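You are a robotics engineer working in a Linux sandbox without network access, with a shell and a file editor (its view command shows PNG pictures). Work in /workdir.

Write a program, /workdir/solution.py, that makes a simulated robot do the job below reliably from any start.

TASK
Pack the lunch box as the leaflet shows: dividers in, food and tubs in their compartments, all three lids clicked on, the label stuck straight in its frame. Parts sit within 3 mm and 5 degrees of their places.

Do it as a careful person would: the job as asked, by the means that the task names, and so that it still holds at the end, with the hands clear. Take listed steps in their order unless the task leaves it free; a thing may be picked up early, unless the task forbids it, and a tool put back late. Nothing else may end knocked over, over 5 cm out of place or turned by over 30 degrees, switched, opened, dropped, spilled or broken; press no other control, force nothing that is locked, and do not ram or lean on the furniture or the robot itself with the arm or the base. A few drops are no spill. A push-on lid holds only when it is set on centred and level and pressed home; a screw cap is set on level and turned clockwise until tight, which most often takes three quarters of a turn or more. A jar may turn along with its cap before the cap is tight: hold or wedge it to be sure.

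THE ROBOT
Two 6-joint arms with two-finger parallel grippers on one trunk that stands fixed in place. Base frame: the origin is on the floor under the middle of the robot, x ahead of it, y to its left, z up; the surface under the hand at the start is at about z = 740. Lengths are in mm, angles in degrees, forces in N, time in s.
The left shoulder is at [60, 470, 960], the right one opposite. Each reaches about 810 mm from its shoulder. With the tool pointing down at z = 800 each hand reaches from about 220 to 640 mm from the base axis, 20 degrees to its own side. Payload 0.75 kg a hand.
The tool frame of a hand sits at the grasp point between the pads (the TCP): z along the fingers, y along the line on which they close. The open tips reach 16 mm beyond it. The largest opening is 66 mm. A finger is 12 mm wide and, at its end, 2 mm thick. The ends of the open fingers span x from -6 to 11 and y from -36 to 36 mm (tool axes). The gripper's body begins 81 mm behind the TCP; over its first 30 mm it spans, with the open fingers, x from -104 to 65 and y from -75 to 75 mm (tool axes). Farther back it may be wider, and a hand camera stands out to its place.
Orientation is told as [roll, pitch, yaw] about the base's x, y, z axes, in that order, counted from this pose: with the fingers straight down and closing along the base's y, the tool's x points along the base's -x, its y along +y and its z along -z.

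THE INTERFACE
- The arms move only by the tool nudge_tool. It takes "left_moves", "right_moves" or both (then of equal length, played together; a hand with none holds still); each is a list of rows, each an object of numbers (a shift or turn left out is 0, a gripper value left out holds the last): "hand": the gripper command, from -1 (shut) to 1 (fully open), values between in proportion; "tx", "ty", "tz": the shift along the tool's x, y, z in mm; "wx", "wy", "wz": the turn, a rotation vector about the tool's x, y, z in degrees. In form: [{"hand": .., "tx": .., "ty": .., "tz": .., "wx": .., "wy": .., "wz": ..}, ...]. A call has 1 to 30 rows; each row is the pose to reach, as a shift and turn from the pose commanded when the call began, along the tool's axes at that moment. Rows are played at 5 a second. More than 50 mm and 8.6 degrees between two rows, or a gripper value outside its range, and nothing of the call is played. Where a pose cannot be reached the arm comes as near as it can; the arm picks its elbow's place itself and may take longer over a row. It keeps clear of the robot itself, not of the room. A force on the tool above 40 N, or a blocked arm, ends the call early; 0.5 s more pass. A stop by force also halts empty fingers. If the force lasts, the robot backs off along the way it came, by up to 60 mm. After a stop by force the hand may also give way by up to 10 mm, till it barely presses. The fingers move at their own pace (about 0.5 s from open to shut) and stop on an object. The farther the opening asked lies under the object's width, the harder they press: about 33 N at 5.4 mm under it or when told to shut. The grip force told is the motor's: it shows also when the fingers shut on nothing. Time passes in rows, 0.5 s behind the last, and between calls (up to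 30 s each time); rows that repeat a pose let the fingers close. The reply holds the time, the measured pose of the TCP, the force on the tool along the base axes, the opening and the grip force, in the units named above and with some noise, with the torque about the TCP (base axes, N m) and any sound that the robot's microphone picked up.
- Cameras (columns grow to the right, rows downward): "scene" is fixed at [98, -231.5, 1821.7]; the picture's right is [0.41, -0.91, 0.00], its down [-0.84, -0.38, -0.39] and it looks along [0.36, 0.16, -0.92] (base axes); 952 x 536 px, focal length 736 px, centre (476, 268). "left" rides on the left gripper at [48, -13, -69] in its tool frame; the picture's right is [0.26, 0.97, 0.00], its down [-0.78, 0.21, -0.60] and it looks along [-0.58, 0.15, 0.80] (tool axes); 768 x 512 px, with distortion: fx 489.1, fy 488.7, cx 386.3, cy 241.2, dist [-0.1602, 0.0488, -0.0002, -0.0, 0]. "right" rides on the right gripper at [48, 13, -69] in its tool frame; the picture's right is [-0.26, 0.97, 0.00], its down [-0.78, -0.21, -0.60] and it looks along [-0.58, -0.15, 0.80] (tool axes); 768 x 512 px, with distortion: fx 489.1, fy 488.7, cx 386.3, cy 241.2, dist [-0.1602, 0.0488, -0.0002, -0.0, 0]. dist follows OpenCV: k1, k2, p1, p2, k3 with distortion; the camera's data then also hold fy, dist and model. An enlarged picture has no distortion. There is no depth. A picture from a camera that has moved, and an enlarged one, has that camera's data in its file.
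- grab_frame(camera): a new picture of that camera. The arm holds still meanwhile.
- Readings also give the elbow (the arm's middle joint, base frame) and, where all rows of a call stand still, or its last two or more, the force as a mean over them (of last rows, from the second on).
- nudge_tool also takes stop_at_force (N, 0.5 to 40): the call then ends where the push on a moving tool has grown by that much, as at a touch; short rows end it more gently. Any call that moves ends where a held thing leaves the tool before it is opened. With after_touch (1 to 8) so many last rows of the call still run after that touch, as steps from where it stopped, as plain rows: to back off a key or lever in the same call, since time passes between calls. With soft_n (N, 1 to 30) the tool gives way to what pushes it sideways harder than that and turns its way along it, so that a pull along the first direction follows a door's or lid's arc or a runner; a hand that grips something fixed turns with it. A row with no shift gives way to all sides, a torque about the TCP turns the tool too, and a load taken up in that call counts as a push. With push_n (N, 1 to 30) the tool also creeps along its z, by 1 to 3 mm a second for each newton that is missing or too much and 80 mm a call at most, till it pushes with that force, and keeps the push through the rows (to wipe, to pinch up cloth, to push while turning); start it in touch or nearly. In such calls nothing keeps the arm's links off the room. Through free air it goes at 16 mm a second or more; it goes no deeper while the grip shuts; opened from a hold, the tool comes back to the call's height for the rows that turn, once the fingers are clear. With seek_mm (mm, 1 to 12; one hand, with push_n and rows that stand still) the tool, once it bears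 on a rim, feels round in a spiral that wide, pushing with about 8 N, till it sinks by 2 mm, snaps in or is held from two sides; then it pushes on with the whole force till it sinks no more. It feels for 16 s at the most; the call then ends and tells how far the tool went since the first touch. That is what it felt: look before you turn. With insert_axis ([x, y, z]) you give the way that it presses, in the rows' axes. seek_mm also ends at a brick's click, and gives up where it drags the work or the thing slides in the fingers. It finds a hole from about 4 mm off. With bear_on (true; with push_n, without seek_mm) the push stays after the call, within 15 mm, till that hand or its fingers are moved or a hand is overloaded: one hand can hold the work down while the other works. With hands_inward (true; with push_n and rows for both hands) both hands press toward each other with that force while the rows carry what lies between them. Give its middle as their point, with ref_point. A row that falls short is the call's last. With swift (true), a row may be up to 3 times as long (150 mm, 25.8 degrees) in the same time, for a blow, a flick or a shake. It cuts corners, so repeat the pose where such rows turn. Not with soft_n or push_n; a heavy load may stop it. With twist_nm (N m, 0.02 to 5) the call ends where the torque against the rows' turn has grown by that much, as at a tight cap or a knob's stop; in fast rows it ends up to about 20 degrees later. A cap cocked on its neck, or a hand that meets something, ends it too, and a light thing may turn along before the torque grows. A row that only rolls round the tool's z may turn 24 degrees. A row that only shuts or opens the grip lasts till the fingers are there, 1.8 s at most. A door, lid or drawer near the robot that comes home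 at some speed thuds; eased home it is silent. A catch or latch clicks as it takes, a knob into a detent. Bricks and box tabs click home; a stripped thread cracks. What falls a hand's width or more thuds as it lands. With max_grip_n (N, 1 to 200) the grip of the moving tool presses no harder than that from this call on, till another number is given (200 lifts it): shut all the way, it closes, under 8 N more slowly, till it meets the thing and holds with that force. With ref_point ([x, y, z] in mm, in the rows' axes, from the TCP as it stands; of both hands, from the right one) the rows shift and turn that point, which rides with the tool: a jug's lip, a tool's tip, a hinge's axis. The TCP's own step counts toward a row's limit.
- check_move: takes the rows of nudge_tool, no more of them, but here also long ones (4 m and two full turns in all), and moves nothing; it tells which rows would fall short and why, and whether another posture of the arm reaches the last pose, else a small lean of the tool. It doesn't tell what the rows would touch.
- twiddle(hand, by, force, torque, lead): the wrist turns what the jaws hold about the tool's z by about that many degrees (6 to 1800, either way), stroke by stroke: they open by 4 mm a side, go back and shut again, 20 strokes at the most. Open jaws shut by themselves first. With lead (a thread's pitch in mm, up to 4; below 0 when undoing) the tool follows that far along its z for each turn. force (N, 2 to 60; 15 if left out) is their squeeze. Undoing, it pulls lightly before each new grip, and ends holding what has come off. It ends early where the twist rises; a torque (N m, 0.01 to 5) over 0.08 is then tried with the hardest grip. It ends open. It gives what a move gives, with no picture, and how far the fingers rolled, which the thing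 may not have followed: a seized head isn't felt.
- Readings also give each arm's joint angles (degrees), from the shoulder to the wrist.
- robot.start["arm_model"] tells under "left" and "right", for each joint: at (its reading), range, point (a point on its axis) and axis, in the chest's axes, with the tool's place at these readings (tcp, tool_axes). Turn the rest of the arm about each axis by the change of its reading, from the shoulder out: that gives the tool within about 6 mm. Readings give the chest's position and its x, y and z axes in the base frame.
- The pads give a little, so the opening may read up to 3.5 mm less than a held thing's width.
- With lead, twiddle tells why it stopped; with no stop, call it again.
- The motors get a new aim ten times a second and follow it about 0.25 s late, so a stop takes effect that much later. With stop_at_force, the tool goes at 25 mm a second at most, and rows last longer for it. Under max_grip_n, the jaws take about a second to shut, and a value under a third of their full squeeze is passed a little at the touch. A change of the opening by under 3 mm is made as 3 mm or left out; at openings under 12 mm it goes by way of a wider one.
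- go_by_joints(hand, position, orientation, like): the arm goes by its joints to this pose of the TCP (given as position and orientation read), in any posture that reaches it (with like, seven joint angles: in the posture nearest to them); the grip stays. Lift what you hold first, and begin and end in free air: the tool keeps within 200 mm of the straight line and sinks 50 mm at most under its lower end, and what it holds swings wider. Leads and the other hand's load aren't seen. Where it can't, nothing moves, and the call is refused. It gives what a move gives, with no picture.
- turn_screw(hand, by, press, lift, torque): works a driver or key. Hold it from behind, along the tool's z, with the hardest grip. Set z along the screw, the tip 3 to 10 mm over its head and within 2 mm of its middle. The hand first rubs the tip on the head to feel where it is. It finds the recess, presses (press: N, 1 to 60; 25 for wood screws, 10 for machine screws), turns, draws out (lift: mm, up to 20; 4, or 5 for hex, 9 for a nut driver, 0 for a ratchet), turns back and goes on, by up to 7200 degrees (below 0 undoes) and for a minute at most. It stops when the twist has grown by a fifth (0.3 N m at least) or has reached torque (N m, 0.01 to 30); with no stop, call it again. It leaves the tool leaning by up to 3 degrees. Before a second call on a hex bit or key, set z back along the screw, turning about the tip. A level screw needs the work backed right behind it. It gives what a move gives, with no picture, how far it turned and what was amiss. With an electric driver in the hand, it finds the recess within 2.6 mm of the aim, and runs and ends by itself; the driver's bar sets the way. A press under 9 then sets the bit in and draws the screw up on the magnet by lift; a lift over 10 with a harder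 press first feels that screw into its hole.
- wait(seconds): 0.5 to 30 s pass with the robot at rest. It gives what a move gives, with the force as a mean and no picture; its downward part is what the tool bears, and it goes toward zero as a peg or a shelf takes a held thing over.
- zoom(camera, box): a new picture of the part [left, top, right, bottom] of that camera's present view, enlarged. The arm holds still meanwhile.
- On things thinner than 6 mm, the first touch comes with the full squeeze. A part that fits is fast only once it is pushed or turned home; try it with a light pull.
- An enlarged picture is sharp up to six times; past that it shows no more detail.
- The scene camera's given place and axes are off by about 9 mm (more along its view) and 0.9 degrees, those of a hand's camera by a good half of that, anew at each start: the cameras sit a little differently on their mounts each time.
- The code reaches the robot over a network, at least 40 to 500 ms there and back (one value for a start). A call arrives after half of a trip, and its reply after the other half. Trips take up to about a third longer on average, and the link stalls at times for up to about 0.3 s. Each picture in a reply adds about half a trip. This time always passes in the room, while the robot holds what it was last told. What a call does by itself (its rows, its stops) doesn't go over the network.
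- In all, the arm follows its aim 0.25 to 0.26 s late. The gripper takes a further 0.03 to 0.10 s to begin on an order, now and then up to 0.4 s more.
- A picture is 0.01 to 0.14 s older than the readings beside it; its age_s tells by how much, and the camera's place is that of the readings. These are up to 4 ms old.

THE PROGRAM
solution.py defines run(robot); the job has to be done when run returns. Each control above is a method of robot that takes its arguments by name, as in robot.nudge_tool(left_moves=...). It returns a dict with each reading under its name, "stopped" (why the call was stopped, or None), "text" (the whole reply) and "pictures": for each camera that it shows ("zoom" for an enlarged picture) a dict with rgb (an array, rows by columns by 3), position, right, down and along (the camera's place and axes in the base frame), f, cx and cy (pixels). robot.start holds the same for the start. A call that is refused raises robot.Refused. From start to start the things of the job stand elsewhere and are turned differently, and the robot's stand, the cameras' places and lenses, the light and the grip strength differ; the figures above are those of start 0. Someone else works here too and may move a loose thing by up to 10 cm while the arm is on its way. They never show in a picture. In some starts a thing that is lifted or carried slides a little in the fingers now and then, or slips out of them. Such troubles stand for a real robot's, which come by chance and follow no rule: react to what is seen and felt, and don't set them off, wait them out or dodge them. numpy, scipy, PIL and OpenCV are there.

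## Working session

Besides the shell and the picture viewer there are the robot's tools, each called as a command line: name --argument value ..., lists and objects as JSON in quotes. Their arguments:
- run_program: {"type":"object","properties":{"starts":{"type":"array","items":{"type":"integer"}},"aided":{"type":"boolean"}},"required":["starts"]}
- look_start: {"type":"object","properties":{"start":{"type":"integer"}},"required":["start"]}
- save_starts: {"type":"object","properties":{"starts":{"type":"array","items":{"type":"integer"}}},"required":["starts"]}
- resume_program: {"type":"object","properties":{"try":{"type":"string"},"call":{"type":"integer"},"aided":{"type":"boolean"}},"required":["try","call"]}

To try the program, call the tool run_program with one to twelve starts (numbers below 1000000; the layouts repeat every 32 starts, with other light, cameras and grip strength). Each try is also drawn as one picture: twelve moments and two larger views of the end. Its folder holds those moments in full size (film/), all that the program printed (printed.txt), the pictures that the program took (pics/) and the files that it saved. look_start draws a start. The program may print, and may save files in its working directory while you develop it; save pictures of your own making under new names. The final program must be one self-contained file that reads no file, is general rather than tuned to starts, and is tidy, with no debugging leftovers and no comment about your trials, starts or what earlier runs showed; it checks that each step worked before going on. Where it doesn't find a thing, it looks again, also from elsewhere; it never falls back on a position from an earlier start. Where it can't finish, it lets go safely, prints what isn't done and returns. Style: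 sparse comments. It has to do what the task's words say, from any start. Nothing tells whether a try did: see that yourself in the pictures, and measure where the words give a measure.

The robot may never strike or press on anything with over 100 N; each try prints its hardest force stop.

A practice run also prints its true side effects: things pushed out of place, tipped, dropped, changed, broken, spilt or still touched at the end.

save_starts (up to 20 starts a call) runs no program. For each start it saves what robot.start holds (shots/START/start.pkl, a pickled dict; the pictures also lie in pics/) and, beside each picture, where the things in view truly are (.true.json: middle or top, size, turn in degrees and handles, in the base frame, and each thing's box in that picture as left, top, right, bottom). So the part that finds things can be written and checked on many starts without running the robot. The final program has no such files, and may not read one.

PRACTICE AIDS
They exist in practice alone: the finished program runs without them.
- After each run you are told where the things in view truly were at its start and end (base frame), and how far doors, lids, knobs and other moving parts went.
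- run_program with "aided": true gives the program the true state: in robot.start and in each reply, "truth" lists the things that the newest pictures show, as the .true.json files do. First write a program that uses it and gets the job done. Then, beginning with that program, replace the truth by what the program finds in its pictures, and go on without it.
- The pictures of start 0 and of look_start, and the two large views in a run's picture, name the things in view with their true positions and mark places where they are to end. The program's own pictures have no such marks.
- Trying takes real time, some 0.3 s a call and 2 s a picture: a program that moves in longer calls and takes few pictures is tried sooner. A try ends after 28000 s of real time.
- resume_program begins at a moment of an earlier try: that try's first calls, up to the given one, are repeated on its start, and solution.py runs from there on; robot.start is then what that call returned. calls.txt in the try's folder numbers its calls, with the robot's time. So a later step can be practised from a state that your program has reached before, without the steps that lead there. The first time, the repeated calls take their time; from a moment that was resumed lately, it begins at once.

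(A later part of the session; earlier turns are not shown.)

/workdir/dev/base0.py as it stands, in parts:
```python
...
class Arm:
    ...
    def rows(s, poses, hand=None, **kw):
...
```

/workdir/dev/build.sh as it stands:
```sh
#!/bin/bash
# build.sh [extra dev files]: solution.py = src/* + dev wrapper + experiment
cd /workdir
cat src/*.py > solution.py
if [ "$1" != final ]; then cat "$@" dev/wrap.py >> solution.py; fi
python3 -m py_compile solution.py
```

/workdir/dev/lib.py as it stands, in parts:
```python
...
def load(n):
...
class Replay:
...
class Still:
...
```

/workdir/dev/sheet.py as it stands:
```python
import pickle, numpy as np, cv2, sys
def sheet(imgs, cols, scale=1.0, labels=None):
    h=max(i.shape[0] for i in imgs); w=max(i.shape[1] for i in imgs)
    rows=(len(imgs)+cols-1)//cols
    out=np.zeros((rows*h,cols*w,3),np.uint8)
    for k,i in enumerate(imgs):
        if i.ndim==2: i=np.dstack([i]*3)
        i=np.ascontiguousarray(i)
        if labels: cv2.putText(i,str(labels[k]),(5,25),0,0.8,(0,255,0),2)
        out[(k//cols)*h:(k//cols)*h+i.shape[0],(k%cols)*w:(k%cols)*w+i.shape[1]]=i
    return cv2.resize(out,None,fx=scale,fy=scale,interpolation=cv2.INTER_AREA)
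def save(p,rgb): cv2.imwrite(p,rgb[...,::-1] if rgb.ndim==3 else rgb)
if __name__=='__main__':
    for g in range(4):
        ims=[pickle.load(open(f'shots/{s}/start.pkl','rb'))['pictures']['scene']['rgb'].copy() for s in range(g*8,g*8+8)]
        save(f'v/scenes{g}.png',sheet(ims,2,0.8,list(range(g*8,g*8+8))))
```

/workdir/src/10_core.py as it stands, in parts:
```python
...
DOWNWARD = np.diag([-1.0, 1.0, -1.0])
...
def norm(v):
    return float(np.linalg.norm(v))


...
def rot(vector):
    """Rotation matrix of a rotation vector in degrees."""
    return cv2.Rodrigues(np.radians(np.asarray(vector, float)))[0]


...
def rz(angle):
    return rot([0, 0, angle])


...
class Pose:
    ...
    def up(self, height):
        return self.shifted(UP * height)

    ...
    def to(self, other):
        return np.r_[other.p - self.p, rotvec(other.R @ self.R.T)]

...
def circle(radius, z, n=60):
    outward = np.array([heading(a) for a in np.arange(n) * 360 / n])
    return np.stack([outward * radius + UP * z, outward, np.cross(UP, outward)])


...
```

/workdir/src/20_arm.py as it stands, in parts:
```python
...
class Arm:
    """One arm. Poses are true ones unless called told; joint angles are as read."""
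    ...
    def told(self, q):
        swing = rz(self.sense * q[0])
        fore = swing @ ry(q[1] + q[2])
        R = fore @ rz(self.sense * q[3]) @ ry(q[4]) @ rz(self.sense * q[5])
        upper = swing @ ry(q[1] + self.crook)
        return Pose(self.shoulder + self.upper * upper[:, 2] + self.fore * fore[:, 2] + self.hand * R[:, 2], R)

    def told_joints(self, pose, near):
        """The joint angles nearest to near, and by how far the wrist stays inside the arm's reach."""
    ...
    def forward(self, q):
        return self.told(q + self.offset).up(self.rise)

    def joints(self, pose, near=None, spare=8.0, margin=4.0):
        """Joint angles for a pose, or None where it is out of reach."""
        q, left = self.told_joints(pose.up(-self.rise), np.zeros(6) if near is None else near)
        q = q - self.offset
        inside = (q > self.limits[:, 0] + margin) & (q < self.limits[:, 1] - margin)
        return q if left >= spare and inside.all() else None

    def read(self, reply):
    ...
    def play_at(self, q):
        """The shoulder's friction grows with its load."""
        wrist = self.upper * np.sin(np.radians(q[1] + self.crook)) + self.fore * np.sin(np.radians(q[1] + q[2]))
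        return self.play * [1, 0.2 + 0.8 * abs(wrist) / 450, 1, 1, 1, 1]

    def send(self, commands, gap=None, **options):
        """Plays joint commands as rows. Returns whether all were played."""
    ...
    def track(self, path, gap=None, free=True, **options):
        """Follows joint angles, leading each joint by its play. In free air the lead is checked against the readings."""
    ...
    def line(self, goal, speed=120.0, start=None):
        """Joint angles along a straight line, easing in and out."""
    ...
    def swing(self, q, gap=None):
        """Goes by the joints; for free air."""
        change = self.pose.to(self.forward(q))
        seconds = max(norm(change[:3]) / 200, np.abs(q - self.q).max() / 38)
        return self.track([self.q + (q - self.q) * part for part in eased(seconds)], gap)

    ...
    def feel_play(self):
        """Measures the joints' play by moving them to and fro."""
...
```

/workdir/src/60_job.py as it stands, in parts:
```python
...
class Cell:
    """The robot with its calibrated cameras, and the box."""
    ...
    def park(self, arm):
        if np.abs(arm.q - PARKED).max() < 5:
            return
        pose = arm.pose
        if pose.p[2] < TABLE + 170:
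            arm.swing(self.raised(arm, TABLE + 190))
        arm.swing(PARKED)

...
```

View /workdir/runs/003_start0/pics/008_zoom.png

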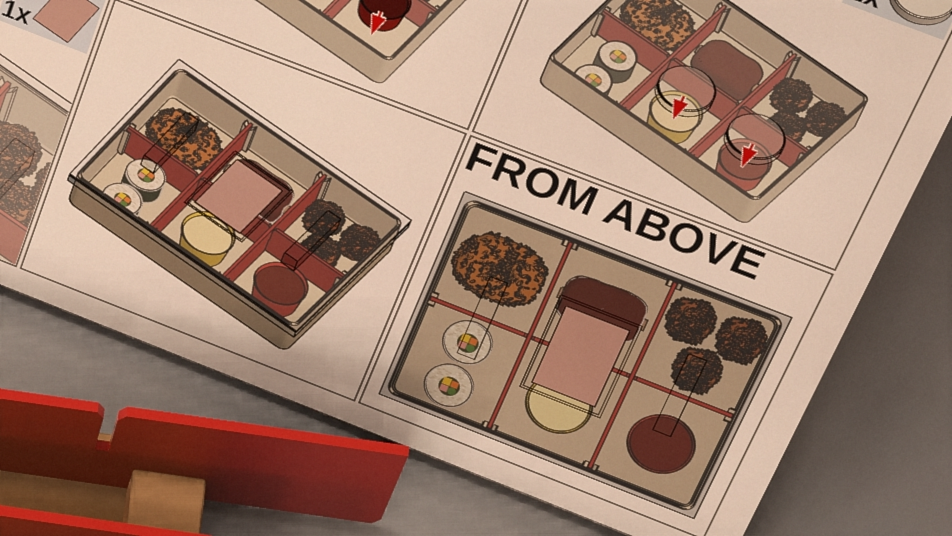

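```bash
cd /workdir; cat > /tmp/a.py <<'E'
import cv2,numpy as np
im=cv2.imread('runs/003_start0/pics/008_zoom.png')
src=np.float32([(465.5,192.5),(792.5,317),(700.5,517),(379,394)])
a,b=127.,92.5; k=5
dst=np.float32([(-a,-b),(a,-b),(a,b),(-a,b)])*k+[700,520]
H=cv2.getPerspectiveTransform(src,dst.astype(np.float32))
o=cv2.warpPerspective(im,H,(1400,1040),flags=cv2.INTER_CUBIC)
o=np.clip(o*1.5,0,255).astype(np.uint8)
for x in range(-120,121,20):
    for y in range(-80,81,20): cv2.circle(o,(700+x*k,520+y*k),2,(255,0,0),-1)
cv2.imwrite('v/s1.png',o)
E
python3 /tmp/a.py
```

```text
(no output)
```

View /workdir/v/s1.png

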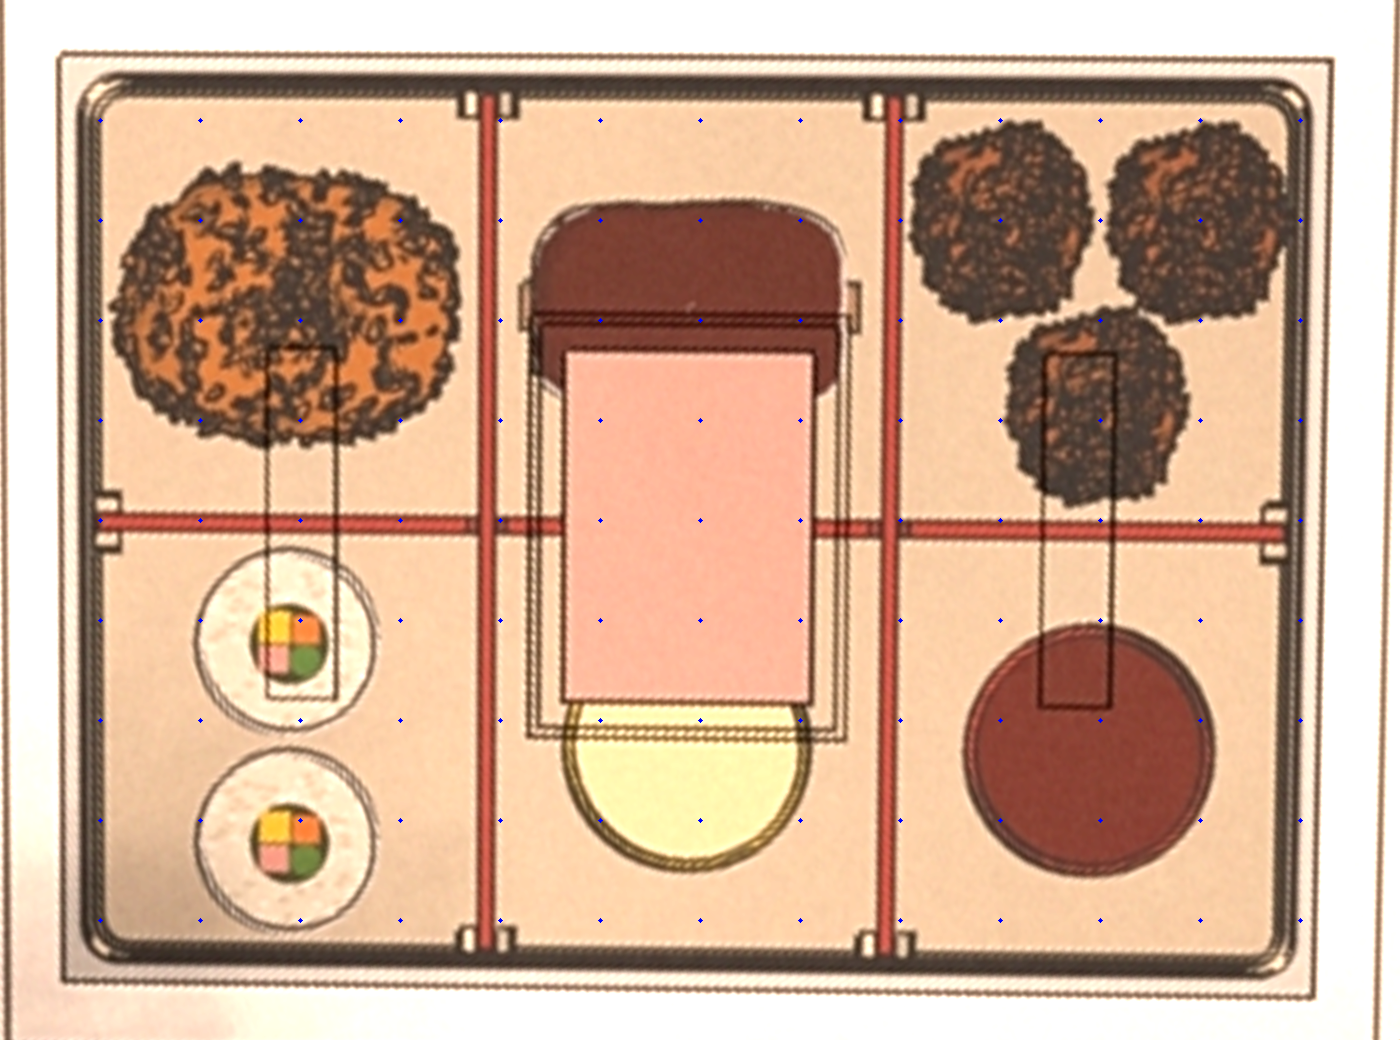

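```bash
cd /workdir; cat > /tmp/a.py <<'E'
exec(open('/workdir/dev/lib.py').read())
L=load('007')
arms={s:Arm(Still(Replay('007').start),s) for s in ('left','right')}
for i,(name,kw,r) in enumerate(L):
    if name!='nudge_tool': 
        if 75<i<125 or 195<i<225: print(i,name)
        continue
    side='left' if 'left_moves' in kw else 'right'; a=arms[side]; rows=kw[side+'_moves']
    q0=a.q.copy(); last=rows[-1]
    step=Pose([last['tx'],last['ty'],last['tz']],rot([last['wx'],last['wy'],last['wz']]))
    dq=a.told_joints(a.told(q0)*step,q0)[0]-q0
    a.read(r)
    if 75<i<125 or 195<i<225: print(i,side[0],len(rows),'%.1f'%r['time_s'],'cmd',dq,'got',a.q-q0)
E
python3 /tmp/a.py
```

```text
76 r 2 170.9 cmd [ 0.02  2.36  4.74  0.26 -6.06 -0.06] got [ 0.1   2.04  4.4   0.18 -6.1  -0.2 ]
77 r 2 172.3 cmd [-0.23  0.14 -1.24  0.06  0.61 -0.  ] got [ 0.01  0.41 -0.8   0.04  0.67  0.02]
78 r 2 173.6 cmd [-0.18 -1.63  1.   -0.03 -0.68  0.01] got [-0.05 -0.11 -0.    0.1  -0.19 -0.09]
79 r 1 174.8 cmd [ 0.   -0.02  0.09 -0.   -0.11  0.  ] got [ 0.01 -0.12  0.25 -0.04 -0.41  0.02]
80 r 1 176.0 cmd [-0.    1.61 -0.97  0.    0.59 -0.  ] got [ 0.02  0.07 -0.12  0.05  0.33  0.01]
81 r 1 177.2 cmd [ 0.16 -0.8   0.43 -0.05 -0.17  0.24] got [-0.02  0.06 -0.04  0.02  0.12 -0.02]
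82 grab_frame
83 zoom
84 r 4 180.4 cmd [-0.   -3.7  -5.45  0.    8.24 -0.07] got [ 0.   -3.12 -4.81 -0.06  7.93  0.15]
85 r 22 185.8 cmd [-14.93  14.28 -39.3   -0.26  26.41  75.77] got [-14.79  13.86 -41.03   0.55  27.23  75.15]
86 r 4 187.5 cmd [  0.53  -4.73  14.06  -0.51 -10.7    0.05] got [ -0.04  -3.28  13.59  -0.44 -10.79   0.32]
87 r 2 188.8 cmd [ 0.06 -0.02 -1.   -0.05  0.69 -0.72] got [-0.01  0.13 -0.66  0.02  1.03  0.01]
88 r 2 190.2 cmd [ 0.08 -0.09  1.18 -0.09 -0.79 -0.13] got [ 0.04 -0.66  1.65 -0.24 -1.57 -0.42]
89 r 3 191.8 cmd [ 0.04  1.93 -1.52  0.35  0.97  0.75] got [ 0.05  0.77 -1.38  0.38  1.09  0.02]
90 r 2 193.1 cmd [-0.   -1.82  1.04 -0.41 -0.55  0.15] got [ 0.09 -0.32  0.33 -0.45 -0.29  0.74]
91 r 2 194.5 cmd [-0.35  0.9  -0.97  0.38  0.57 -0.89] got [-0.01  0.   -0.45  0.26  0.5  -0.77]
92 r 2 196.0 cmd [-0.11  0.43  1.1   0.   -0.66  0.76] got [ 0.04  0.21  0.29 -0.09 -0.18  0.51]
93 r 1 197.2 cmd [ 0.27 -0.28 -0.51 -0.17  0.33 -0.19] got [-0.03  0.13 -0.38  0.13  0.4  -0.  ]
94 grab_frame
95 zoom
96 r 1 199.8 cmd [-0.   -0.    0.   -0.    0.26 -0.  ] got [ 0.03 -0.03  0.   -0.06 -0.05  0.02]
97 r 16 204.1 cmd [ -9.94  -2.42   9.83  -0.07  -8.46 -90.18] got [ -9.55  -1.32   9.02  -0.05  -7.93 -89.79]
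98 r 3 205.6 cmd [-0.05  2.59  6.05  0.02 -7.02 -0.06] got [-0.07  0.57  6.79  0.08 -7.28 -0.39]
99 r 2 207.1 cmd [-0.01  0.14 -1.22  0.03  0.54  0.79] got [ 0.    0.67 -1.38  0.01  0.7   0.42]
100 r 2 208.4 cmd [-0.01 -1.87  1.33  0.02 -0.78 -0.  ] got [-0.04 -0.69  1.16  0.12 -0.95  0.02]
101 r 2 209.8 cmd [ 0.01  1.82 -1.11 -0.15  0.67  0.  ] got [-0.    0.51 -0.37  0.03  0.36  0.  ]
102 r 1 211.0 cmd [-0.01 -1.78  0.53 -0.2   0.   -0.  ] got [ 0.   -0.64  0.33 -0.18 -0.07  0.03]
103 r 2 212.4 cmd [ 0.01  1.89 -0.53  0.02 -0.04 -0.69] got [-0.01  0.22  0.15 -0.08 -0.3  -0.  ]
104 r 2 213.8 cmd [ 0.02  0.1  -0.22  0.    0.2  -0.11] got [-0.01  0.3  -0.33 -0.04  0.32 -0.4 ]
105 r 1 215.0 cmd [ 0.26 -0.78  0.52  0.03 -0.25  0.21] got [-0.01  0.03 -0.28  0.06  0.33 -0.02]
106 grab_frame
107 zoom
108 r 2 217.8 cmd [-0.   -1.67 -4.35  0.    4.96 -0.06] got [-0.01 -0.85 -3.66 -0.16  4.5   0.04]
109 r 18 222.3 cmd [-19.56 -15.85  21.61   1.61   4.78  61.24] got [-19.44 -15.86  20.93   2.47   4.78  60.08]
110 r 2 223.7 cmd [ 0.42  3.4   4.69 -0.57 -7.2   0.09] got [ 0.01  2.48  3.99 -0.37 -6.72  0.36]
111 r 2 225.0 cmd [ 0.11 -1.83  0.4  -0.1  -0.07 -0.01] got [-0.01 -0.67  0.73 -0.14 -0.24 -0.01]
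112 r 1 226.2 cmd [ 0.06 -0.   -0.01  0.04  0.55 -0.01] got [-0.   -0.34  0.51 -0.06  0.05 -0.  ]
113 r 2 227.6 cmd [ 0.01  1.69 -1.18 -0.    0.06  0.01] got [ 0.02  0.51 -0.62 -0.06  0.31  0.04]
114 r 1 228.8 cmd [-0.   -1.58  0.98  0.   -0.59 -0.  ] got [ 0.02 -0.44  0.56 -0.   -0.73 -0.  ]
115 r 1 229.9 cmd [-0.28  0.61 -0.26  0.02 -0.01 -0.28] got [-0.03 -0.04  0.17  0.04 -0.44 -0.05]
116 grab_frame
117 zoom
118 r 1 232.5 cmd [-0.   -1.18 -0.8  -0.01  0.78  0.16] got [-0.01 -0.68 -0.14  0.01  0.91  0.04]
119 r 14 236.4 cmd [ 22.7  -22.25  28.28 -28.22 -20.28  73.97] got [ 22.55 -22.38  27.41 -29.14 -19.83  74.41]
120 r 3 237.9 cmd [-0.01  4.51  4.22 -1.72 -6.56  3.8 ] got [ 0.07  3.44  4.36 -1.92 -6.84  4.06]
121 r 2 239.3 cmd [-0.39  0.01 -1.04  0.54  0.64 -0.87] got [-0.08  0.04 -0.02  0.45  0.24 -0.58]
122 r 1 240.5 cmd [ 0.21 -0.   -0.1  -0.02 -0.03  0.  ] got [ 0.08  0.01 -0.16 -0.08  0.3   0.16]
123 r 1 241.7 cmd [-0.34 -0.59 -0.01  0.09 -0.57  0.06] got [-0.09  0.01 -0.38  0.26 -0.54 -0.  ]
124 r 2 243.1 cmd [ 0.31 -0.37  1.1  -0.35  0.64 -0.  ] got [-0.06 -0.03  0.58 -0.21  0.49 -0.19]
196 l 2 355.5 cmd [-0.25  1.28 -1.53 -0.47  0.79 -0.44] got [ 0.01  0.05 -0.39 -0.65  0.23 -0.12]
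197 l 2 356.8 cmd [-0.08  0.07  1.53  0.45 -0.02 -0.17] got [ 0.02  0.06  0.44  0.62  0.21 -0.73]
198 l 2 358.2 cmd [-0.05 -0.69 -1.54 -0.46 -0.73  0.59] got [-0.04 -0.02 -0.61 -0.79 -0.79  0.87]
199 l 2 359.6 cmd [-0.01 -0.    1.62  0.51  0.95 -0.6 ] got [-0.01 -0.02  0.9   0.49  0.63 -0.11]
200 l 1 360.8 cmd [ 0.18  0.06 -0.45 -0.14 -0.31  0.37] got [-0.03  0.    0.01 -0.3   0.08 -0.11]
201 grab_frame
202 zoom
203 l 4 363.9 cmd [ 0.05 -6.88 -5.29 -1.03 11.15  0.72] got [ 0.09 -6.25 -5.14 -0.69 11.38  0.48]
204 l 7 366.3 cmd [  8.83  21.91 -23.21  -5.24   2.44  12.25] got [  8.72  20.51 -23.01  -6.05   2.76  12.78]
205 l 2 367.6 cmd [-0.41  3.69  4.19 -0.55 -7.4   0.82] got [-0.03  3.73  3.19 -0.32 -7.27  0.54]
206 l 2 369.0 cmd [-0.09 -1.75 -1.68  0.36  0.8  -0.01] got [-0.   -0.3  -1.17  0.38  0.83  0.23]
207 l 2 370.5 cmd [-0.09  1.81  1.77 -0.42 -0.91 -0.47] got [-0.01  0.5   1.15 -0.59 -1.19 -0.14]
208 l 2 371.9 cmd [-0.08 -1.86 -1.65  0.45  0.98  0.04] got [ 0.01 -0.35 -0.81  0.25  0.95  0.01]
209 l 2 373.2 cmd [-0.09  1.13  1.6   0.04 -0.78  0.01] got [-0.15 -0.03  0.7   0.24 -0.6  -0.31]
210 l 2 374.6 cmd [ 0.19  0.56 -1.62 -0.36  0.83  0.45] got [-0.02  0.21 -1.01  0.03  1.22  0.01]
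211 l 2 376.0 cmd [ 0.11 -1.72  1.74 -0.13 -1.07  0.17] got [ 0.02 -0.08  0.71 -0.3  -1.01  0.13]
212 l 1 377.2 cmd [-0.16  0.9  -0.69  0.07  0.26 -0.23] got [-0.02  0.03 -0.04  0.01 -0.5  -0.02]
213 grab_frame
214 zoom
215 l 4 380.4 cmd [-0.   -6.25 -5.14  1.29  9.58 -1.71] got [ 0.   -5.5  -4.38  1.38  9.62 -1.46]
216 l 12 383.8 cmd [  8.79   4.47 -22.62   8.91  59.72   6.61] got [  8.43   2.86 -22.51   8.18  59.46   6.53]
217 l 2 385.2 cmd [ 0.12  1.11  7.3   0.1  -7.55 -0.94] got [ 0.23  1.23  5.96  0.21 -6.94 -0.12]
218 l 2 386.5 cmd [ 0.05 -1.9  -1.52 -0.04  0.75 -0.25] got [ 0.06 -0.42 -0.78 -0.03  0.58 -0.54]
219 l 2 387.9 cmd [-0.01  1.95  1.74 -0.02 -0.83 -0.  ] got [ 0.01  0.79  0.68 -0.03 -0.84 -0.09]
220 l 2 389.3 cmd [ 0.01 -2.1  -1.24  0.07  0.87 -0.  ] got [ 0.02 -1.03 -0.15 -0.03  0.77  0.  ]
221 l 2 390.7 cmd [-0.2   2.07  1.17  0.11 -0.79  0.  ] got [-0.01  0.9   0.07  0.18 -0.5  -0.26]
222 l 2 392.1 cmd [-0.07 -2.03  0.01  0.01  0.75  0.38] got [ 0.01 -0.79  0.08  0.2   0.66  0.07]
223 l 2 393.5 cmd [-0.04  2.02 -1.21 -0.31 -0.84  0.26] got [-0.02  0.5   0.01 -0.31 -0.94  0.03]
224 l 1 394.7 cmd [ 0.17 -0.84  0.58  0.11  0.08 -0.23] got [-0.02  0.01 -0.01  0.02 -0.    0.08]
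```

```bash
cd /workdir; cat > dev/x_servo.py <<'E'


def settle2(self, goal, within=0.5, tries=7, first=0.6, hold=2, rate=0.12):
    target = self.joints(goal, self.q, 0.5, 0.0)
    stuck = np.zeros(6, bool); errs = []
    for _ in range(tries):
        e = goal.to(self.pose); errs.append(round(norm(e[:3]), 1))
        if norm(e[:3]) <= within and norm(e[3:]) < 0.4: break
        miss, play, start = target - self.q, self.play_at(self.q), self.q
        active = np.abs(miss) > within * np.array([0.05, 0.05, 0.07, 0.2, 0.15, 0.4])
        s = np.sign(miss)
        lead = np.maximum(s * (self.command - self.q) + 0.2 * play * stuck, first * play)
        end = np.where(active, target + s * lead, self.command)
        mid = np.where(active, self.q + s * np.minimum(lead, np.maximum(s * (self.command - self.q), 0.5 * play)), self.command)
        n = int(np.clip(np.abs(end - mid).max() / rate, 2, 8))
        c0 = self.command.copy()
        self.send([mid] + [mid + (end - mid) * np.sin(np.pi / 2 * k / n) for k in range(1, n + 1)] + [end] * hold)
        moved = s * (self.q - start)
        print('      miss', miss, 'cmd', end - c0, 'got', self.q - start)
        stuck = active & (moved < 0.3 * np.abs(miss))
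        self.command = np.where(active & (moved > 0.08), self.q + s * play, self.command)
    return errs

def dither(self, goal, tries=3):
    target = self.joints(goal, self.q, 0.5, 0.0); errs = [round(norm(goal.to(self.pose)[:3]), 1)]
    centre = target.copy()
    for _ in range(tries):
        play = self.play_at(self.q) * [1, 1, -1, 1, 1, 1]; rows = []
        for k, a in enumerate(np.linspace(1.3, 0.55, 8)):
            rows += [centre + (-1) ** k * a * play] * 2
        self.send(rows + [centre] * 2)
        print('      dither miss', target - self.q)
        centre = centre + target - self.q
        errs.append(round(norm(goal.to(self.pose)[:3]), 1))
    self.command = self.q.copy()
    return errs

def run(robot):
    rng = np.random.default_rng(1)
    c = Cell(robot); c.park(c.left); a = c.right
    a.swing(a.joints(Pose([350, -200, 930], DOWNWARD))); a.feel_play(); print(a.play)
    for k in range(10):
        goal = Pose([rng.uniform(280, 470), rng.uniform(-300, -50), 860], rz(rng.uniform(-60, 60)) @ DOWNWARD)
        a.swing(a.joints(goal.up(40)))
        a.track(a.line(goal, 50) + [a.joints(goal)] * 2)
        print(k, goal.p, goal.to(a.pose), a.q)
        if k % 3 == 2: print('  D', dither(a, goal))
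        else: print('  S', settle2(a, goal))
        q = a.q.copy(); a.read(robot.wait(seconds=1.5)); print('  drift', a.q - q, a.forward(q).to(a.pose)[:3])
        for d in (-12, -18, -21):
            g = goal.up(d); a.track(a.line(g, 25) + [a.joints(g)] * 2); print('  down', d, g.to(a.pose))
E
dev/build.sh dev/x_servo.py
```

```text
(no output)
```

run_program --starts '[2]'

```text
start 2: the program ran to its end; ended at 312 s after 123 calls; force stops 0; side effects: none; picture: runs/008_start2/film.png
truly, at the start (base frame, mm): cream lunch box middle [348.0, -179.0, 765.0], turned -86.0 degrees; long divider middle [564.0, -134.0, 766.0], turned -89.0 degrees; short divider middle [494.0, -136.0, 766.0], turned -89.0 degrees; short divider middle [529.0, -135.0, 766.0], turned -89.0 degrees; small croquette middle [323.0, 278.0, 759.0], turned -85.0 degrees; glazed rib middle [332.0, 178.0, 758.0], turned -85.0 degrees; rice roll slice middle [340.0, 83.0, 755.0], turned -85.0 degrees; rice roll slice middle [264.0, 77.0, 755.0], turned -85.0 degrees; chicken bite middle [245.0, 276.0, 758.0], turned -85.0 degrees; chicken bite middle [251.0, 209.0, 758.0], turned -85.0 degrees; chicken bite middle [256.0, 142.0, 758.0], turned -85.0 degrees; radish tub middle [486.0, 236.0, 755.0], turned 91.0 degrees; sauce tub middle [589.0, 236.0, 755.0], turned -17.0 degrees; lunch box label middle [482.0, -386.0, 815.0], turned -101.0 degrees; round tub lid middle [452.0, 28.0, 745.0], turned -165.0 degrees; round tub lid middle [547.0, 131.0, 745.0], turned 150.0 degrees
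truly, at the end (base frame, mm): cream lunch box middle [332.0, -99.0, 765.0], turned -86.0 degrees; long divider middle [564.0, -134.0, 766.0], turned -89.0 degrees; short divider middle [494.0, -136.0, 766.0], turned -89.0 degrees; short divider middle [529.0, -135.0, 766.0], turned -89.0 degrees; small croquette middle [323.0, 278.0, 759.0], turned -85.0 degrees; glazed rib middle [332.0, 178.0, 758.0], turned -85.0 degrees; rice roll slice middle [340.0, 83.0, 755.0], turned -85.0 degrees; rice roll slice middle [264.0, 77.0, 755.0], turned -85.0 degrees; chicken bite middle [245.0, 276.0, 758.0], turned -85.0 degrees; chicken bite middle [251.0, 209.0, 758.0], turned -85.0 degrees; chicken bite middle [256.0, 142.0, 758.0], turned -85.0 degrees; radish tub middle [486.0, 236.0, 755.0], turned 91.0 degrees; sauce tub middle [589.0, 236.0, 755.0], turned -17.0 degrees; lunch box label middle [482.0, -386.0, 815.0], turned -101.0 degrees; round tub lid middle [452.0, 28.0, 745.0], turned -165.0 degrees; round tub lid middle [547.0, 131.0, 745.0], turned 150.0 degrees
```

```bash
cd /workdir; cat runs/008*/dev.txt
```

```text
[0.31 0.75 0.49 0.14 0.22 0.32]
0 [377.25 -62.38 860.  ] [-0.65  0.58 -3.2  -0.08  0.21  0.  ] [52.16 38.8  70.66  0.12 70.74 94.82]
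      miss [-0.05 -0.38  0.05 -0.12  0.14 -0.01] cmd [-0.31 -1.53  0.05 -0.29  0.42  0.  ] got [ 0.01 -0.   -0.03 -0.46  0.77  0.36]
      miss [-0.06 -0.38  0.08  0.34 -0.63 -0.37] cmd [-0.12 -0.54  0.17  0.57 -0.98 -0.5 ] got [-0.03 -0.5   0.08  0.7  -1.14 -0.26]
      miss [-0.03  0.12 -0.   -0.37  0.51 -0.11] cmd [-0.03  1.46  0.   -0.6   0.86  0.  ] got [-0.05  0.03  0.28 -0.76  0.65  0.  ]
      miss [ 0.02  0.09 -0.28  0.4  -0.14 -0.11] cmd [ 0.    0.25 -0.98  0.63 -0.49  0.  ] got [ 0.02  0.01 -0.32  0.46 -0.53 -0.13]
      miss [-0.    0.08  0.04 -0.06  0.39  0.02] cmd [0.   0.24 0.82 0.   0.74 0.  ] got [-0.04  0.5  -0.05  0.25  1.24 -0.13]
      miss [ 0.04 -0.42  0.09 -0.31 -0.85  0.14] cmd [ 0.52 -1.76  0.19 -0.31 -1.2   0.  ] got [-0.   -0.53  0.38 -0.37 -1.62  0.02]
      miss [ 0.04  0.11 -0.29  0.05  0.77  0.12] cmd [ 0.1   1.45 -1.07  0.    1.12  0.  ] got [ 0.09  0.05 -0.45  0.05  1.    0.07]
  S [3.3, 3.9, 2.7, 2.4, 1.9, 4.7, 1.5]
  drift [ 0.02  0.07 -0.15  0.    0.08 -0.08] [0.1 0.4 0.1]
  down -12 [-1.05  0.08 -1.5  -0.36  0.2   0.2 ]
  down -18 [-1.85 -0.42 -2.9  -0.23  0.34 -0.1 ]
  down -21 [ 0.75 -0.02 -1.8  -0.01  0.14  0.  ]
1 [ 460.24 -222.04  860.  ] [-0.54  0.64 -0.9   0.49 -0.08  0.  ] [31.72 29.68 86.48  0.42 63.51 40.73]
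      miss [ 0.06  0.14 -0.44 -0.42  0.63  0.25] cmd [ 0.08  0.14 -1.   -0.42  0.66  0.25] got [ 0.04  0.16 -0.12 -0.02  0.25  0.35]
      miss [ 0.02 -0.01 -0.32 -0.4   0.38 -0.11] cmd [ 0.    0.   -0.42 -0.43  0.38  0.  ] got [-0.05  0.12 -0.6  -0.64  0.58  0.23]
      miss [ 0.07 -0.13  0.28  0.24 -0.2  -0.34] cmd [ 0.07 -1.25  1.06  0.47 -0.55 -0.62] got [ 0.15 -0.1   0.59  0.09 -0.69  0.11]
      miss [-0.09 -0.03 -0.31  0.15  0.49 -0.45] cmd [-0.58 -0.03 -1.09  0.15  0.84 -0.51] got [-0.01  0.   -0.5   0.03  1.13 -0.63]
      miss [-0.07 -0.04  0.19  0.12 -0.64  0.18] cmd [-0.13 -0.19  0.97  0.15 -0.99  0.  ] got [-0.2  -0.2   0.46  0.38 -1.08 -0.27]
      miss [ 0.13  0.17 -0.27 -0.27  0.44  0.45] cmd [ 0.62  1.4  -1.05 -0.5   0.79  0.69] got [-0.03 -0.01 -0.22 -0.1   0.43 -0.09]
      miss [ 0.16  0.17 -0.05 -0.17  0.    0.54] cmd [ 0.22  0.33 -0.05 -0.17  0.    0.6 ] got [ 0.26  0.4  -0.59 -0.5   0.59  0.97]
  S [1.2, 2.0, 1.5, 1.7, 1.4, 0.4, 1.4]
  drift [ 0.02  0.02 -0.03  0.    0.01  0.02] [0.  0.2 0. ]
  down -12 [-3.54 -1.56 -0.2  -0.33  0.46  0.2 ]
  down -18 [-0.64  0.74  0.1   0.13  0.18  0.1 ]
  down -21 [-0.34 -0.16 -1.1  -0.08  0.11  0.1 ]
2 [ 437.26 -197.7   860.  ] [ 0.34 -0.3  -0.8   0.02 -0.2   0.25] [35.81 28.84 87.91 -0.11 63.07 29.66]
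      dither miss [-0.16 -0.08  0.29 -0.08  0.06 -0.58]
      dither miss [-0.13  0.03 -0.04  0.12 -0.4  -0.03]
      dither miss [ 0.25  0.15 -0.25  0.1   0.06  0.46]
  D [0.9, 2.5, 1.7, 2.6]
  drift [-0.04  0.02 -0.07  0.1   0.   -0.08] [0.3 0.2 0.2]
  down -12 [ 1.14  0.3  -2.3   0.   -0.   -0.15]
  down -18 [ 0.54  0.2   0.5   0.   -0.   -0.15]
  down -21 [-0.16  0.1  -0.9  -0.01  0.1   0.35]
3 [ 285.24 -111.62  860.  ] [ 1.96  0.82  0.   -0.28 -0.32 -0.08] [57.88 22.23 98.97 -0.49 58.87 53.64]
      miss [-0.03 -0.31  0.52  0.49 -0.27 -0.36] cmd [-0.03 -1.3   0.52  0.49 -0.27 -0.36] got [-0.02 -0.2   0.76  0.33 -0.6  -0.19]
      miss [-0.01 -0.11 -0.24  0.16  0.33 -0.17] cmd [ 0.   -0.11 -1.02  0.16  0.68  0.  ] got [-0.07 -0.08 -0.18  0.21  0.52 -0.28]
      miss [ 0.06 -0.03 -0.06 -0.05 -0.19  0.11] cmd [ 0.5  -0.03 -0.06  0.   -0.53  0.  ] got [ 0.03 -0.12 -0.2   0.33 -0.22 -0.14]
      miss [ 0.03  0.09  0.14 -0.37  0.03  0.25] cmd [ 0.03  1.23  0.92 -0.37  0.    0.34] got [-0.    0.    0.42 -0.02 -0.56 -0.29]
      miss [ 0.03  0.09 -0.28 -0.36  0.59  0.54] cmd [ 0.09  0.23 -1.06 -0.38  0.59  0.61] got [ 0.01  0.11 -0.34 -0.54  0.51  0.39]
      miss [ 0.03 -0.02  0.06  0.19  0.08  0.15] cmd [0.09 0.   0.84 0.42 0.08 0.  ] got [0.06 0.12 0.25 0.05 0.41 0.53]
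      miss [-0.03 -0.14 -0.19  0.13 -0.33 -0.38] cmd [-0.58 -1.16 -0.97  0.16 -0.67 -0.38] got [ 0.01  0.05 -0.57  0.15 -0.5  -0.07]
  S [2.1, 2.0, 1.2, 1.9, 1.1, 1.0, 3.2]
  drift [-0.06 -0.02 -0.13  0.07  0.07 -0.09] [0.5 0.4 0.7]
  down -12 [-0.84 -0.68 -3.6  -0.11  0.09 -0.28]
  down -18 [-0.94 -1.38 -1.4  -0.41  0.17  0.02]
  down -21 [-0.04  0.22  0.    0.    0.   -0.08]
4 [ 342.65 -102.89  860.  ] [ 0.55 -1.41 -1.5   0.18 -0.08 -0.18] [52.22 28.41 88.82  0.05 62.58 76.  ]
      miss [ 0.18  0.12 -0.53 -0.05  0.6   0.02] cmd [ 0.58  0.12 -1.04  0.    0.65  0.  ] got [ 0.02  0.31 -0.54 -0.05  0.84  0.15]
      miss [ 0.16 -0.2   0.02 -0.   -0.23 -0.13] cmd [ 0.22 -1.42  0.    0.   -0.58  0.  ] got [ 0.11 -0.07 -0.19  0.08 -0.44 -0.02]
      miss [ 0.05 -0.12  0.21 -0.08  0.2  -0.1 ] cmd [ 0.05 -0.12  0.8   0.    0.55  0.  ] got [ 0.2  -0.04  0.13 -0.13  0.4  -0.04]
      miss [-0.15 -0.09  0.08  0.05 -0.19 -0.06] cmd [-0.64 -0.24  0.08  0.   -0.54  0.  ] got [-0.01 -0.39  0.49 -0.08 -0.63  0.02]
      miss [-0.14  0.31 -0.4   0.14  0.43 -0.09] cmd [-0.2   1.53 -1.18  0.2   0.78  0.  ] got [-0.19  0.29 -0.64  0.25  0.71  0.09]
      miss [ 0.05  0.01  0.23 -0.11 -0.27 -0.18] cmd [ 0.54  0.    1.02 -0.34 -0.62  0.  ] got [-0.02  0.    0.06  0.03 -0.16 -0.03]
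      miss [ 0.08  0.01  0.17 -0.14 -0.11 -0.15] cmd [ 0.14  0.    0.27 -0.16 -0.11  0.  ] got [ 0.04  0.06  0.34 -0.03 -0.31  0.05]
  S [2.1, 2.2, 1.7, 1.2, 1.0, 1.3, 1.1]
  drift [ 0.03 -0.03  0.26 -0.35 -0.21 -0.1 ] [ 0.2 -1.1 -1. ]
  down -12 [-0.45 -1.01 -0.3  -0.26 -0.1   0.12]
  down -18 [-1.25  1.39 -0.3   0.03  0.31  0.12]
  down -21 [ 0.05  0.39  0.2   0.05 -0.13  0.12]
5 [ 366.16 -266.49  860.  ] [ 1.64  0.09 -0.6  -0.08  0.12  0.33] [ 33.48  13.59 112.9   -0.    53.65  44.78]
      dither miss [ 0.15  0.46 -0.42 -0.09  0.03  0.23]
      dither miss [ 0.08 -0.14  0.36  0.09 -0.29 -0.25]
      dither miss [-0.15 -0.12  0.02 -0.18  0.39  0.08]
  D [1.7, 2.3, 1.5, 2.0]
  drift [-0.   -0.02  0.03  0.   -0.01 -0.  ] [-0.1 -0.1  0. ]
  down -12 [-1.26 -1.11 -0.3   0.06 -0.22  0.03]
  down -18 [ 2.64  1.09  0.7  -0.02 -0.1  -0.07]
  down -21 [-0.76 -0.71 -1.1  -0.18  0.14 -0.07]
6 [ 318.66 -234.42  860.  ] [-1.56 -0.88 -3.   -0.24  0.21  0.06] [ 42.41  10.75 117.76  -0.04  51.8   12.34]
      miss [-0.08 -0.26 -0.34  0.04  0.29 -0.06] cmd [-0.08 -1.11 -0.95  0.    0.49  0.  ] got [-0.09 -0.01 -0.52  0.05  0.73 -0.32]
      miss [ 0.   -0.26  0.19 -0.01 -0.44  0.26] cmd [ 0.   -0.38  0.97  0.   -0.79  0.48] got [-0.09 -0.49  0.5  -0.12 -0.92  0.28]
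      miss [ 0.09  0.23 -0.32  0.11  0.48 -0.02] cmd [ 0.49  1.21 -1.1   0.11  0.82  0.  ] got [ 0.02  0.04 -0.45 -0.04  0.72  0.05]
      miss [ 0.07  0.19  0.13  0.15 -0.25 -0.06] cmd [ 0.13  0.31  0.92  0.18 -0.59  0.  ] got [ 0.09  0.28  0.31  0.3  -0.44  0.1 ]
      miss [-0.02 -0.09 -0.18 -0.15  0.2  -0.17] cmd [ 0.   -1.07 -0.96 -0.38  0.54  0.  ] got [-0.01 -0.05 -0.36 -0.12  0.43 -0.13]
      miss [-0.01 -0.04  0.18 -0.03 -0.24 -0.04] cmd [ 0.   -0.04  0.96  0.   -0.59  0.  ] got [ 0.12 -0.17  0.71 -0.08 -0.84  0.07]
      miss [-0.13  0.13 -0.53  0.05  0.6  -0.11] cmd [-0.51  1.11 -1.31  0.    0.94  0.  ] got [-0.01  0.22 -0.89 -0.16  1.    0.19]
  S [3.5, 1.1, 0.9, 1.9, 1.6, 0.6, 2.0]
  drift [-0.08  0.02 -0.06  0.12  0.01 -0.15] [0.3 0.1 0.1]
  down -12 [-0.06 -0.08 -0.9  -0.14  0.04  0.06]
  down -18 [ 0.24 -0.28 -0.7  -0.14  0.04  0.06]
  down -21 [-0.16 -0.58 -0.8  -0.19  0.12  0.06]
7 [ 333.28 -178.7   860.  ] [-0.48  1.5  -0.5  -0.03  0.14  0.11] [ 46.99  18.38 105.35   0.1   56.38 -10.87]
      miss [-0.16 -0.24  0.26 -0.1  -0.14  0.01] cmd [-0.42 -1.21  0.26  0.   -0.14  0.  ] got [-0.07 -0.02  0.17  0.1  -0.03 -0.12]
      miss [-0.09 -0.22  0.1  -0.19 -0.11  0.13] cmd [-0.09 -0.35  0.1  -0.28 -0.16  0.  ] got [-0.14 -0.36  0.42 -0.05 -0.37 -0.11]
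      miss [ 0.05  0.14 -0.32 -0.14  0.26  0.24] cmd [ 0.54  1.23 -1.1  -0.17  0.6   0.51] got [-0.03  0.06 -0.58 -0.38  0.56  0.18]
      miss [ 0.08  0.08  0.26  0.24 -0.3   0.06] cmd [ 0.14  0.08  1.04  0.47 -0.65  0.  ] got [ 0.35  0.03  0.47  0.02 -0.6   0.44]
      miss [-0.27  0.05 -0.21  0.22  0.3  -0.38] cmd [-0.76  0.05 -0.99  0.24  0.65 -0.45] got [-0.31  0.05 -0.07  0.57  0.22 -0.52]
      miss [ 0.04 -0.   -0.14 -0.35  0.08  0.14] cmd [ 0.52  0.   -0.14 -0.59  0.08  0.  ] got [-0.01 -0.08 -0.23 -0.38  0.36  0.  ]
      miss [ 0.04  0.08  0.1   0.02 -0.28  0.14] cmd [ 0.1   0.08  0.88  0.   -0.63  0.  ] got [-0.    0.13  0.21  0.05 -0.53 -0.03]
  S [1.7, 1.6, 1.0, 2.2, 1.4, 1.2, 1.1]
  drift [ 0.02 -0.    0.09 -0.   -0.09  0.02] [-0.3 -0.1 -0.4]
  down -12 [ 0.02 -0.1   0.1   0.08 -0.05  0.11]
  down -18 [-0.28 -0.1   0.    0.17 -0.11  0.11]
  down -21 [ 0.92  1.4   1.2   0.2  -0.25 -0.29]
8 [ 462.71 -118.8   860.  ] [ 0.29 -0.3  -1.9  -0.32  0.27 -0.15] [41.07 42.72 63.16 -0.07 74.53 36.29]
      dither miss [ 0.06  0.09  0.15 -0.31 -0.14  0.1 ]
      dither miss [-0.01 -0.19 -0.25  0.25  0.26 -0.03]
      dither miss [-0.03  0.26  0.03 -0.25 -0.11 -0.01]
  D [1.9, 1.7, 3.2, 2.9]
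  drift [ 0.02 -0.03  0.01 -0.06 -0.06  0.03] [0.2 0.1 0.2]
  down -12 [-0.11  0.2  -1.6  -0.    0.    0.05]
  down -18 [-0.41 -0.3  -2.1  -0.11  0.09 -0.05]
  down -21 [ 0.19 -0.4   0.   -0.    0.   -0.05]
9 [ 332.61 -259.84  860.  ] [ 0.09 -1.56  1.1   0.14 -0.33  0.21] [ 37.47   9.16 119.1   -0.12  51.39 -19.06]
      miss [ 0.16  0.46 -0.4   0.12  0.29  0.3 ] cmd [ 0.57  0.46 -0.98  0.29  0.49  0.66] got [ 0.16  0.84 -0.64 -0.09  0.62  0.22]
      miss [-0.   -0.38  0.24  0.21 -0.33  0.08] cmd [ 0.   -1.35  1.02  0.24 -0.68  0.  ] got [-0.07 -0.25  0.22  0.37 -0.51  0.2 ]
      miss [ 0.07 -0.13  0.02 -0.16  0.17 -0.12] cmd [ 0.07 -0.13  0.   -0.39  0.52  0.  ] got [ 0.08 -0.19  0.15 -0.16  0.41  0.08]
      miss [-0.01  0.06 -0.13  0.   -0.24 -0.2 ] cmd [ 0.    1.03 -0.76  0.   -0.59  0.  ] got [ 0.01  0.11 -0.33  0.   -0.1  -0.09]
      miss [-0.02 -0.05  0.19  0.   -0.14 -0.11] cmd [ 0.   -1.02  0.98  0.   -0.14  0.  ] got [ 0.03 -0.08  0.56  0.   -0.79  0.13]
      miss [-0.05  0.04 -0.37 -0.    0.65 -0.24] cmd [-0.56  1.   -1.15  0.    1.   -0.43] got [-0.06  0.01 -0.36 -0.08  0.85 -0.11]
      miss [ 0.01  0.02 -0.01  0.08 -0.2  -0.13] cmd [ 0.    0.    0.    0.   -0.55  0.  ] got [-0.07  0.04 -0.35  0.2   0.15 -0.39]
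  S [1.9, 1.4, 0.9, 1.6, 0.9, 1.3, 0.8]
  drift [-0.05 -0.03  0.01  0.04 -0.08  0.03] [0.3 0.  0.1]
  down -12 [-0.81 -1.16 -1.9  -0.22  0.39  0.01]
  down -18 [ 0.19 -0.66  0.3   0.03 -0.14  0.21]
  down -21 [-1.21 -0.36 -0.    0.17  0.25 -0.19]
real 160 s, cpu 1 s
```

```bash
cd /workdir; cat > dev/x_servo.py <<'E'


def run(robot):
    c = Cell(robot); c.park(c.left); a = c.right
    a.swing(a.joints(Pose([420, -200, 930], DOWNWARD)))
    def series(tag, n, f):
        print(tag); p0 = a.pose; q0 = a.q.copy()
        for _ in range(n):
            a.read(f()); print('   ', p0.to(a.pose), a.q - q0, a.force)
    N = lambda rows, **k: (lambda: robot.nudge_tool(right_moves=rows, **k))
    series('wait', 8, lambda: robot.wait(seconds=0.5))
    series('still', 8, N([{'tz': 0.0}] * 3))
    series('tz .5', 30, N([{'tz': 0.5}]))
    series('wait', 4, lambda: robot.wait(seconds=0.5))
    series('tz .1', 12, N([{'tz': 0.1}]))
    series('tz 2 ramp', 10, N([{'tz': 0.25 * k} for k in range(1, 9)]))
    series('ty .4', 20, N([{'ty': 0.4}]))
    series('tx .5', 20, N([{'tx': -0.5}]))
E
dev/build.sh dev/x_servo.py
```

```text
(no output)
```

run_program --starts '[2]'

```text
start 2: the program ran to its end; ended at 161 s after 114 calls; force stops 0; side effects: none; picture: runs/009_start2/film.png
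truly, at the start (base frame, mm): cream lunch box middle [348.0, -179.0, 765.0], turned -86.0 degrees; long divider middle [564.0, -134.0, 766.0], turned -89.0 degrees; short divider middle [494.0, -136.0, 766.0], turned -89.0 degrees; short divider middle [529.0, -135.0, 766.0], turned -89.0 degrees; small croquette middle [323.0, 278.0, 759.0], turned -85.0 degrees; glazed rib middle [332.0, 178.0, 758.0], turned -85.0 degrees; rice roll slice middle [340.0, 83.0, 755.0], turned -85.0 degrees; rice roll slice middle [264.0, 77.0, 755.0], turned -85.0 degrees; chicken bite middle [245.0, 276.0, 758.0], turned -85.0 degrees; chicken bite middle [251.0, 209.0, 758.0], turned -85.0 degrees; chicken bite middle [256.0, 142.0, 758.0], turned -85.0 degrees; radish tub middle [486.0, 236.0, 755.0], turned 91.0 degrees; sauce tub middle [589.0, 236.0, 755.0], turned -17.0 degrees; lunch box label middle [482.0, -386.0, 815.0], turned -101.0 degrees; round tub lid middle [452.0, 28.0, 745.0], turned -165.0 degrees; round tub lid middle [547.0, 131.0, 745.0], turned 150.0 degrees
truly, at the end (base frame, mm): cream lunch box middle [348.0, -179.0, 765.0], turned -86.0 degrees; long divider middle [564.0, -134.0, 766.0], turned -89.0 degrees; short divider middle [494.0, -136.0, 766.0], turned -89.0 degrees; short divider middle [529.0, -135.0, 766.0], turned -89.0 degrees; small croquette middle [323.0, 278.0, 759.0], turned -85.0 degrees; glazed rib middle [332.0, 178.0, 758.0], turned -85.0 degrees; rice roll slice middle [340.0, 83.0, 755.0], turned -85.0 degrees; rice roll slice middle [264.0, 77.0, 755.0], turned -85.0 degrees; chicken bite middle [245.0, 276.0, 758.0], turned -85.0 degrees; chicken bite middle [251.0, 209.0, 758.0], turned -85.0 degrees; chicken bite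 middle [256.0, 142.0, 758.0], turned -85.0 degrees; radish tub middle [486.0, 236.0, 755.0], turned 91.0 degrees; sauce tub middle [589.0, 236.0, 755.0], turned -17.0 degrees; lunch box label middle [482.0, -386.0, 815.0], turned -101.0 degrees; round tub lid middle [452.0, 28.0, 745.0], turned -165.0 degrees; round tub lid middle [547.0, 131.0, 745.0], turned 150.0 degrees
```

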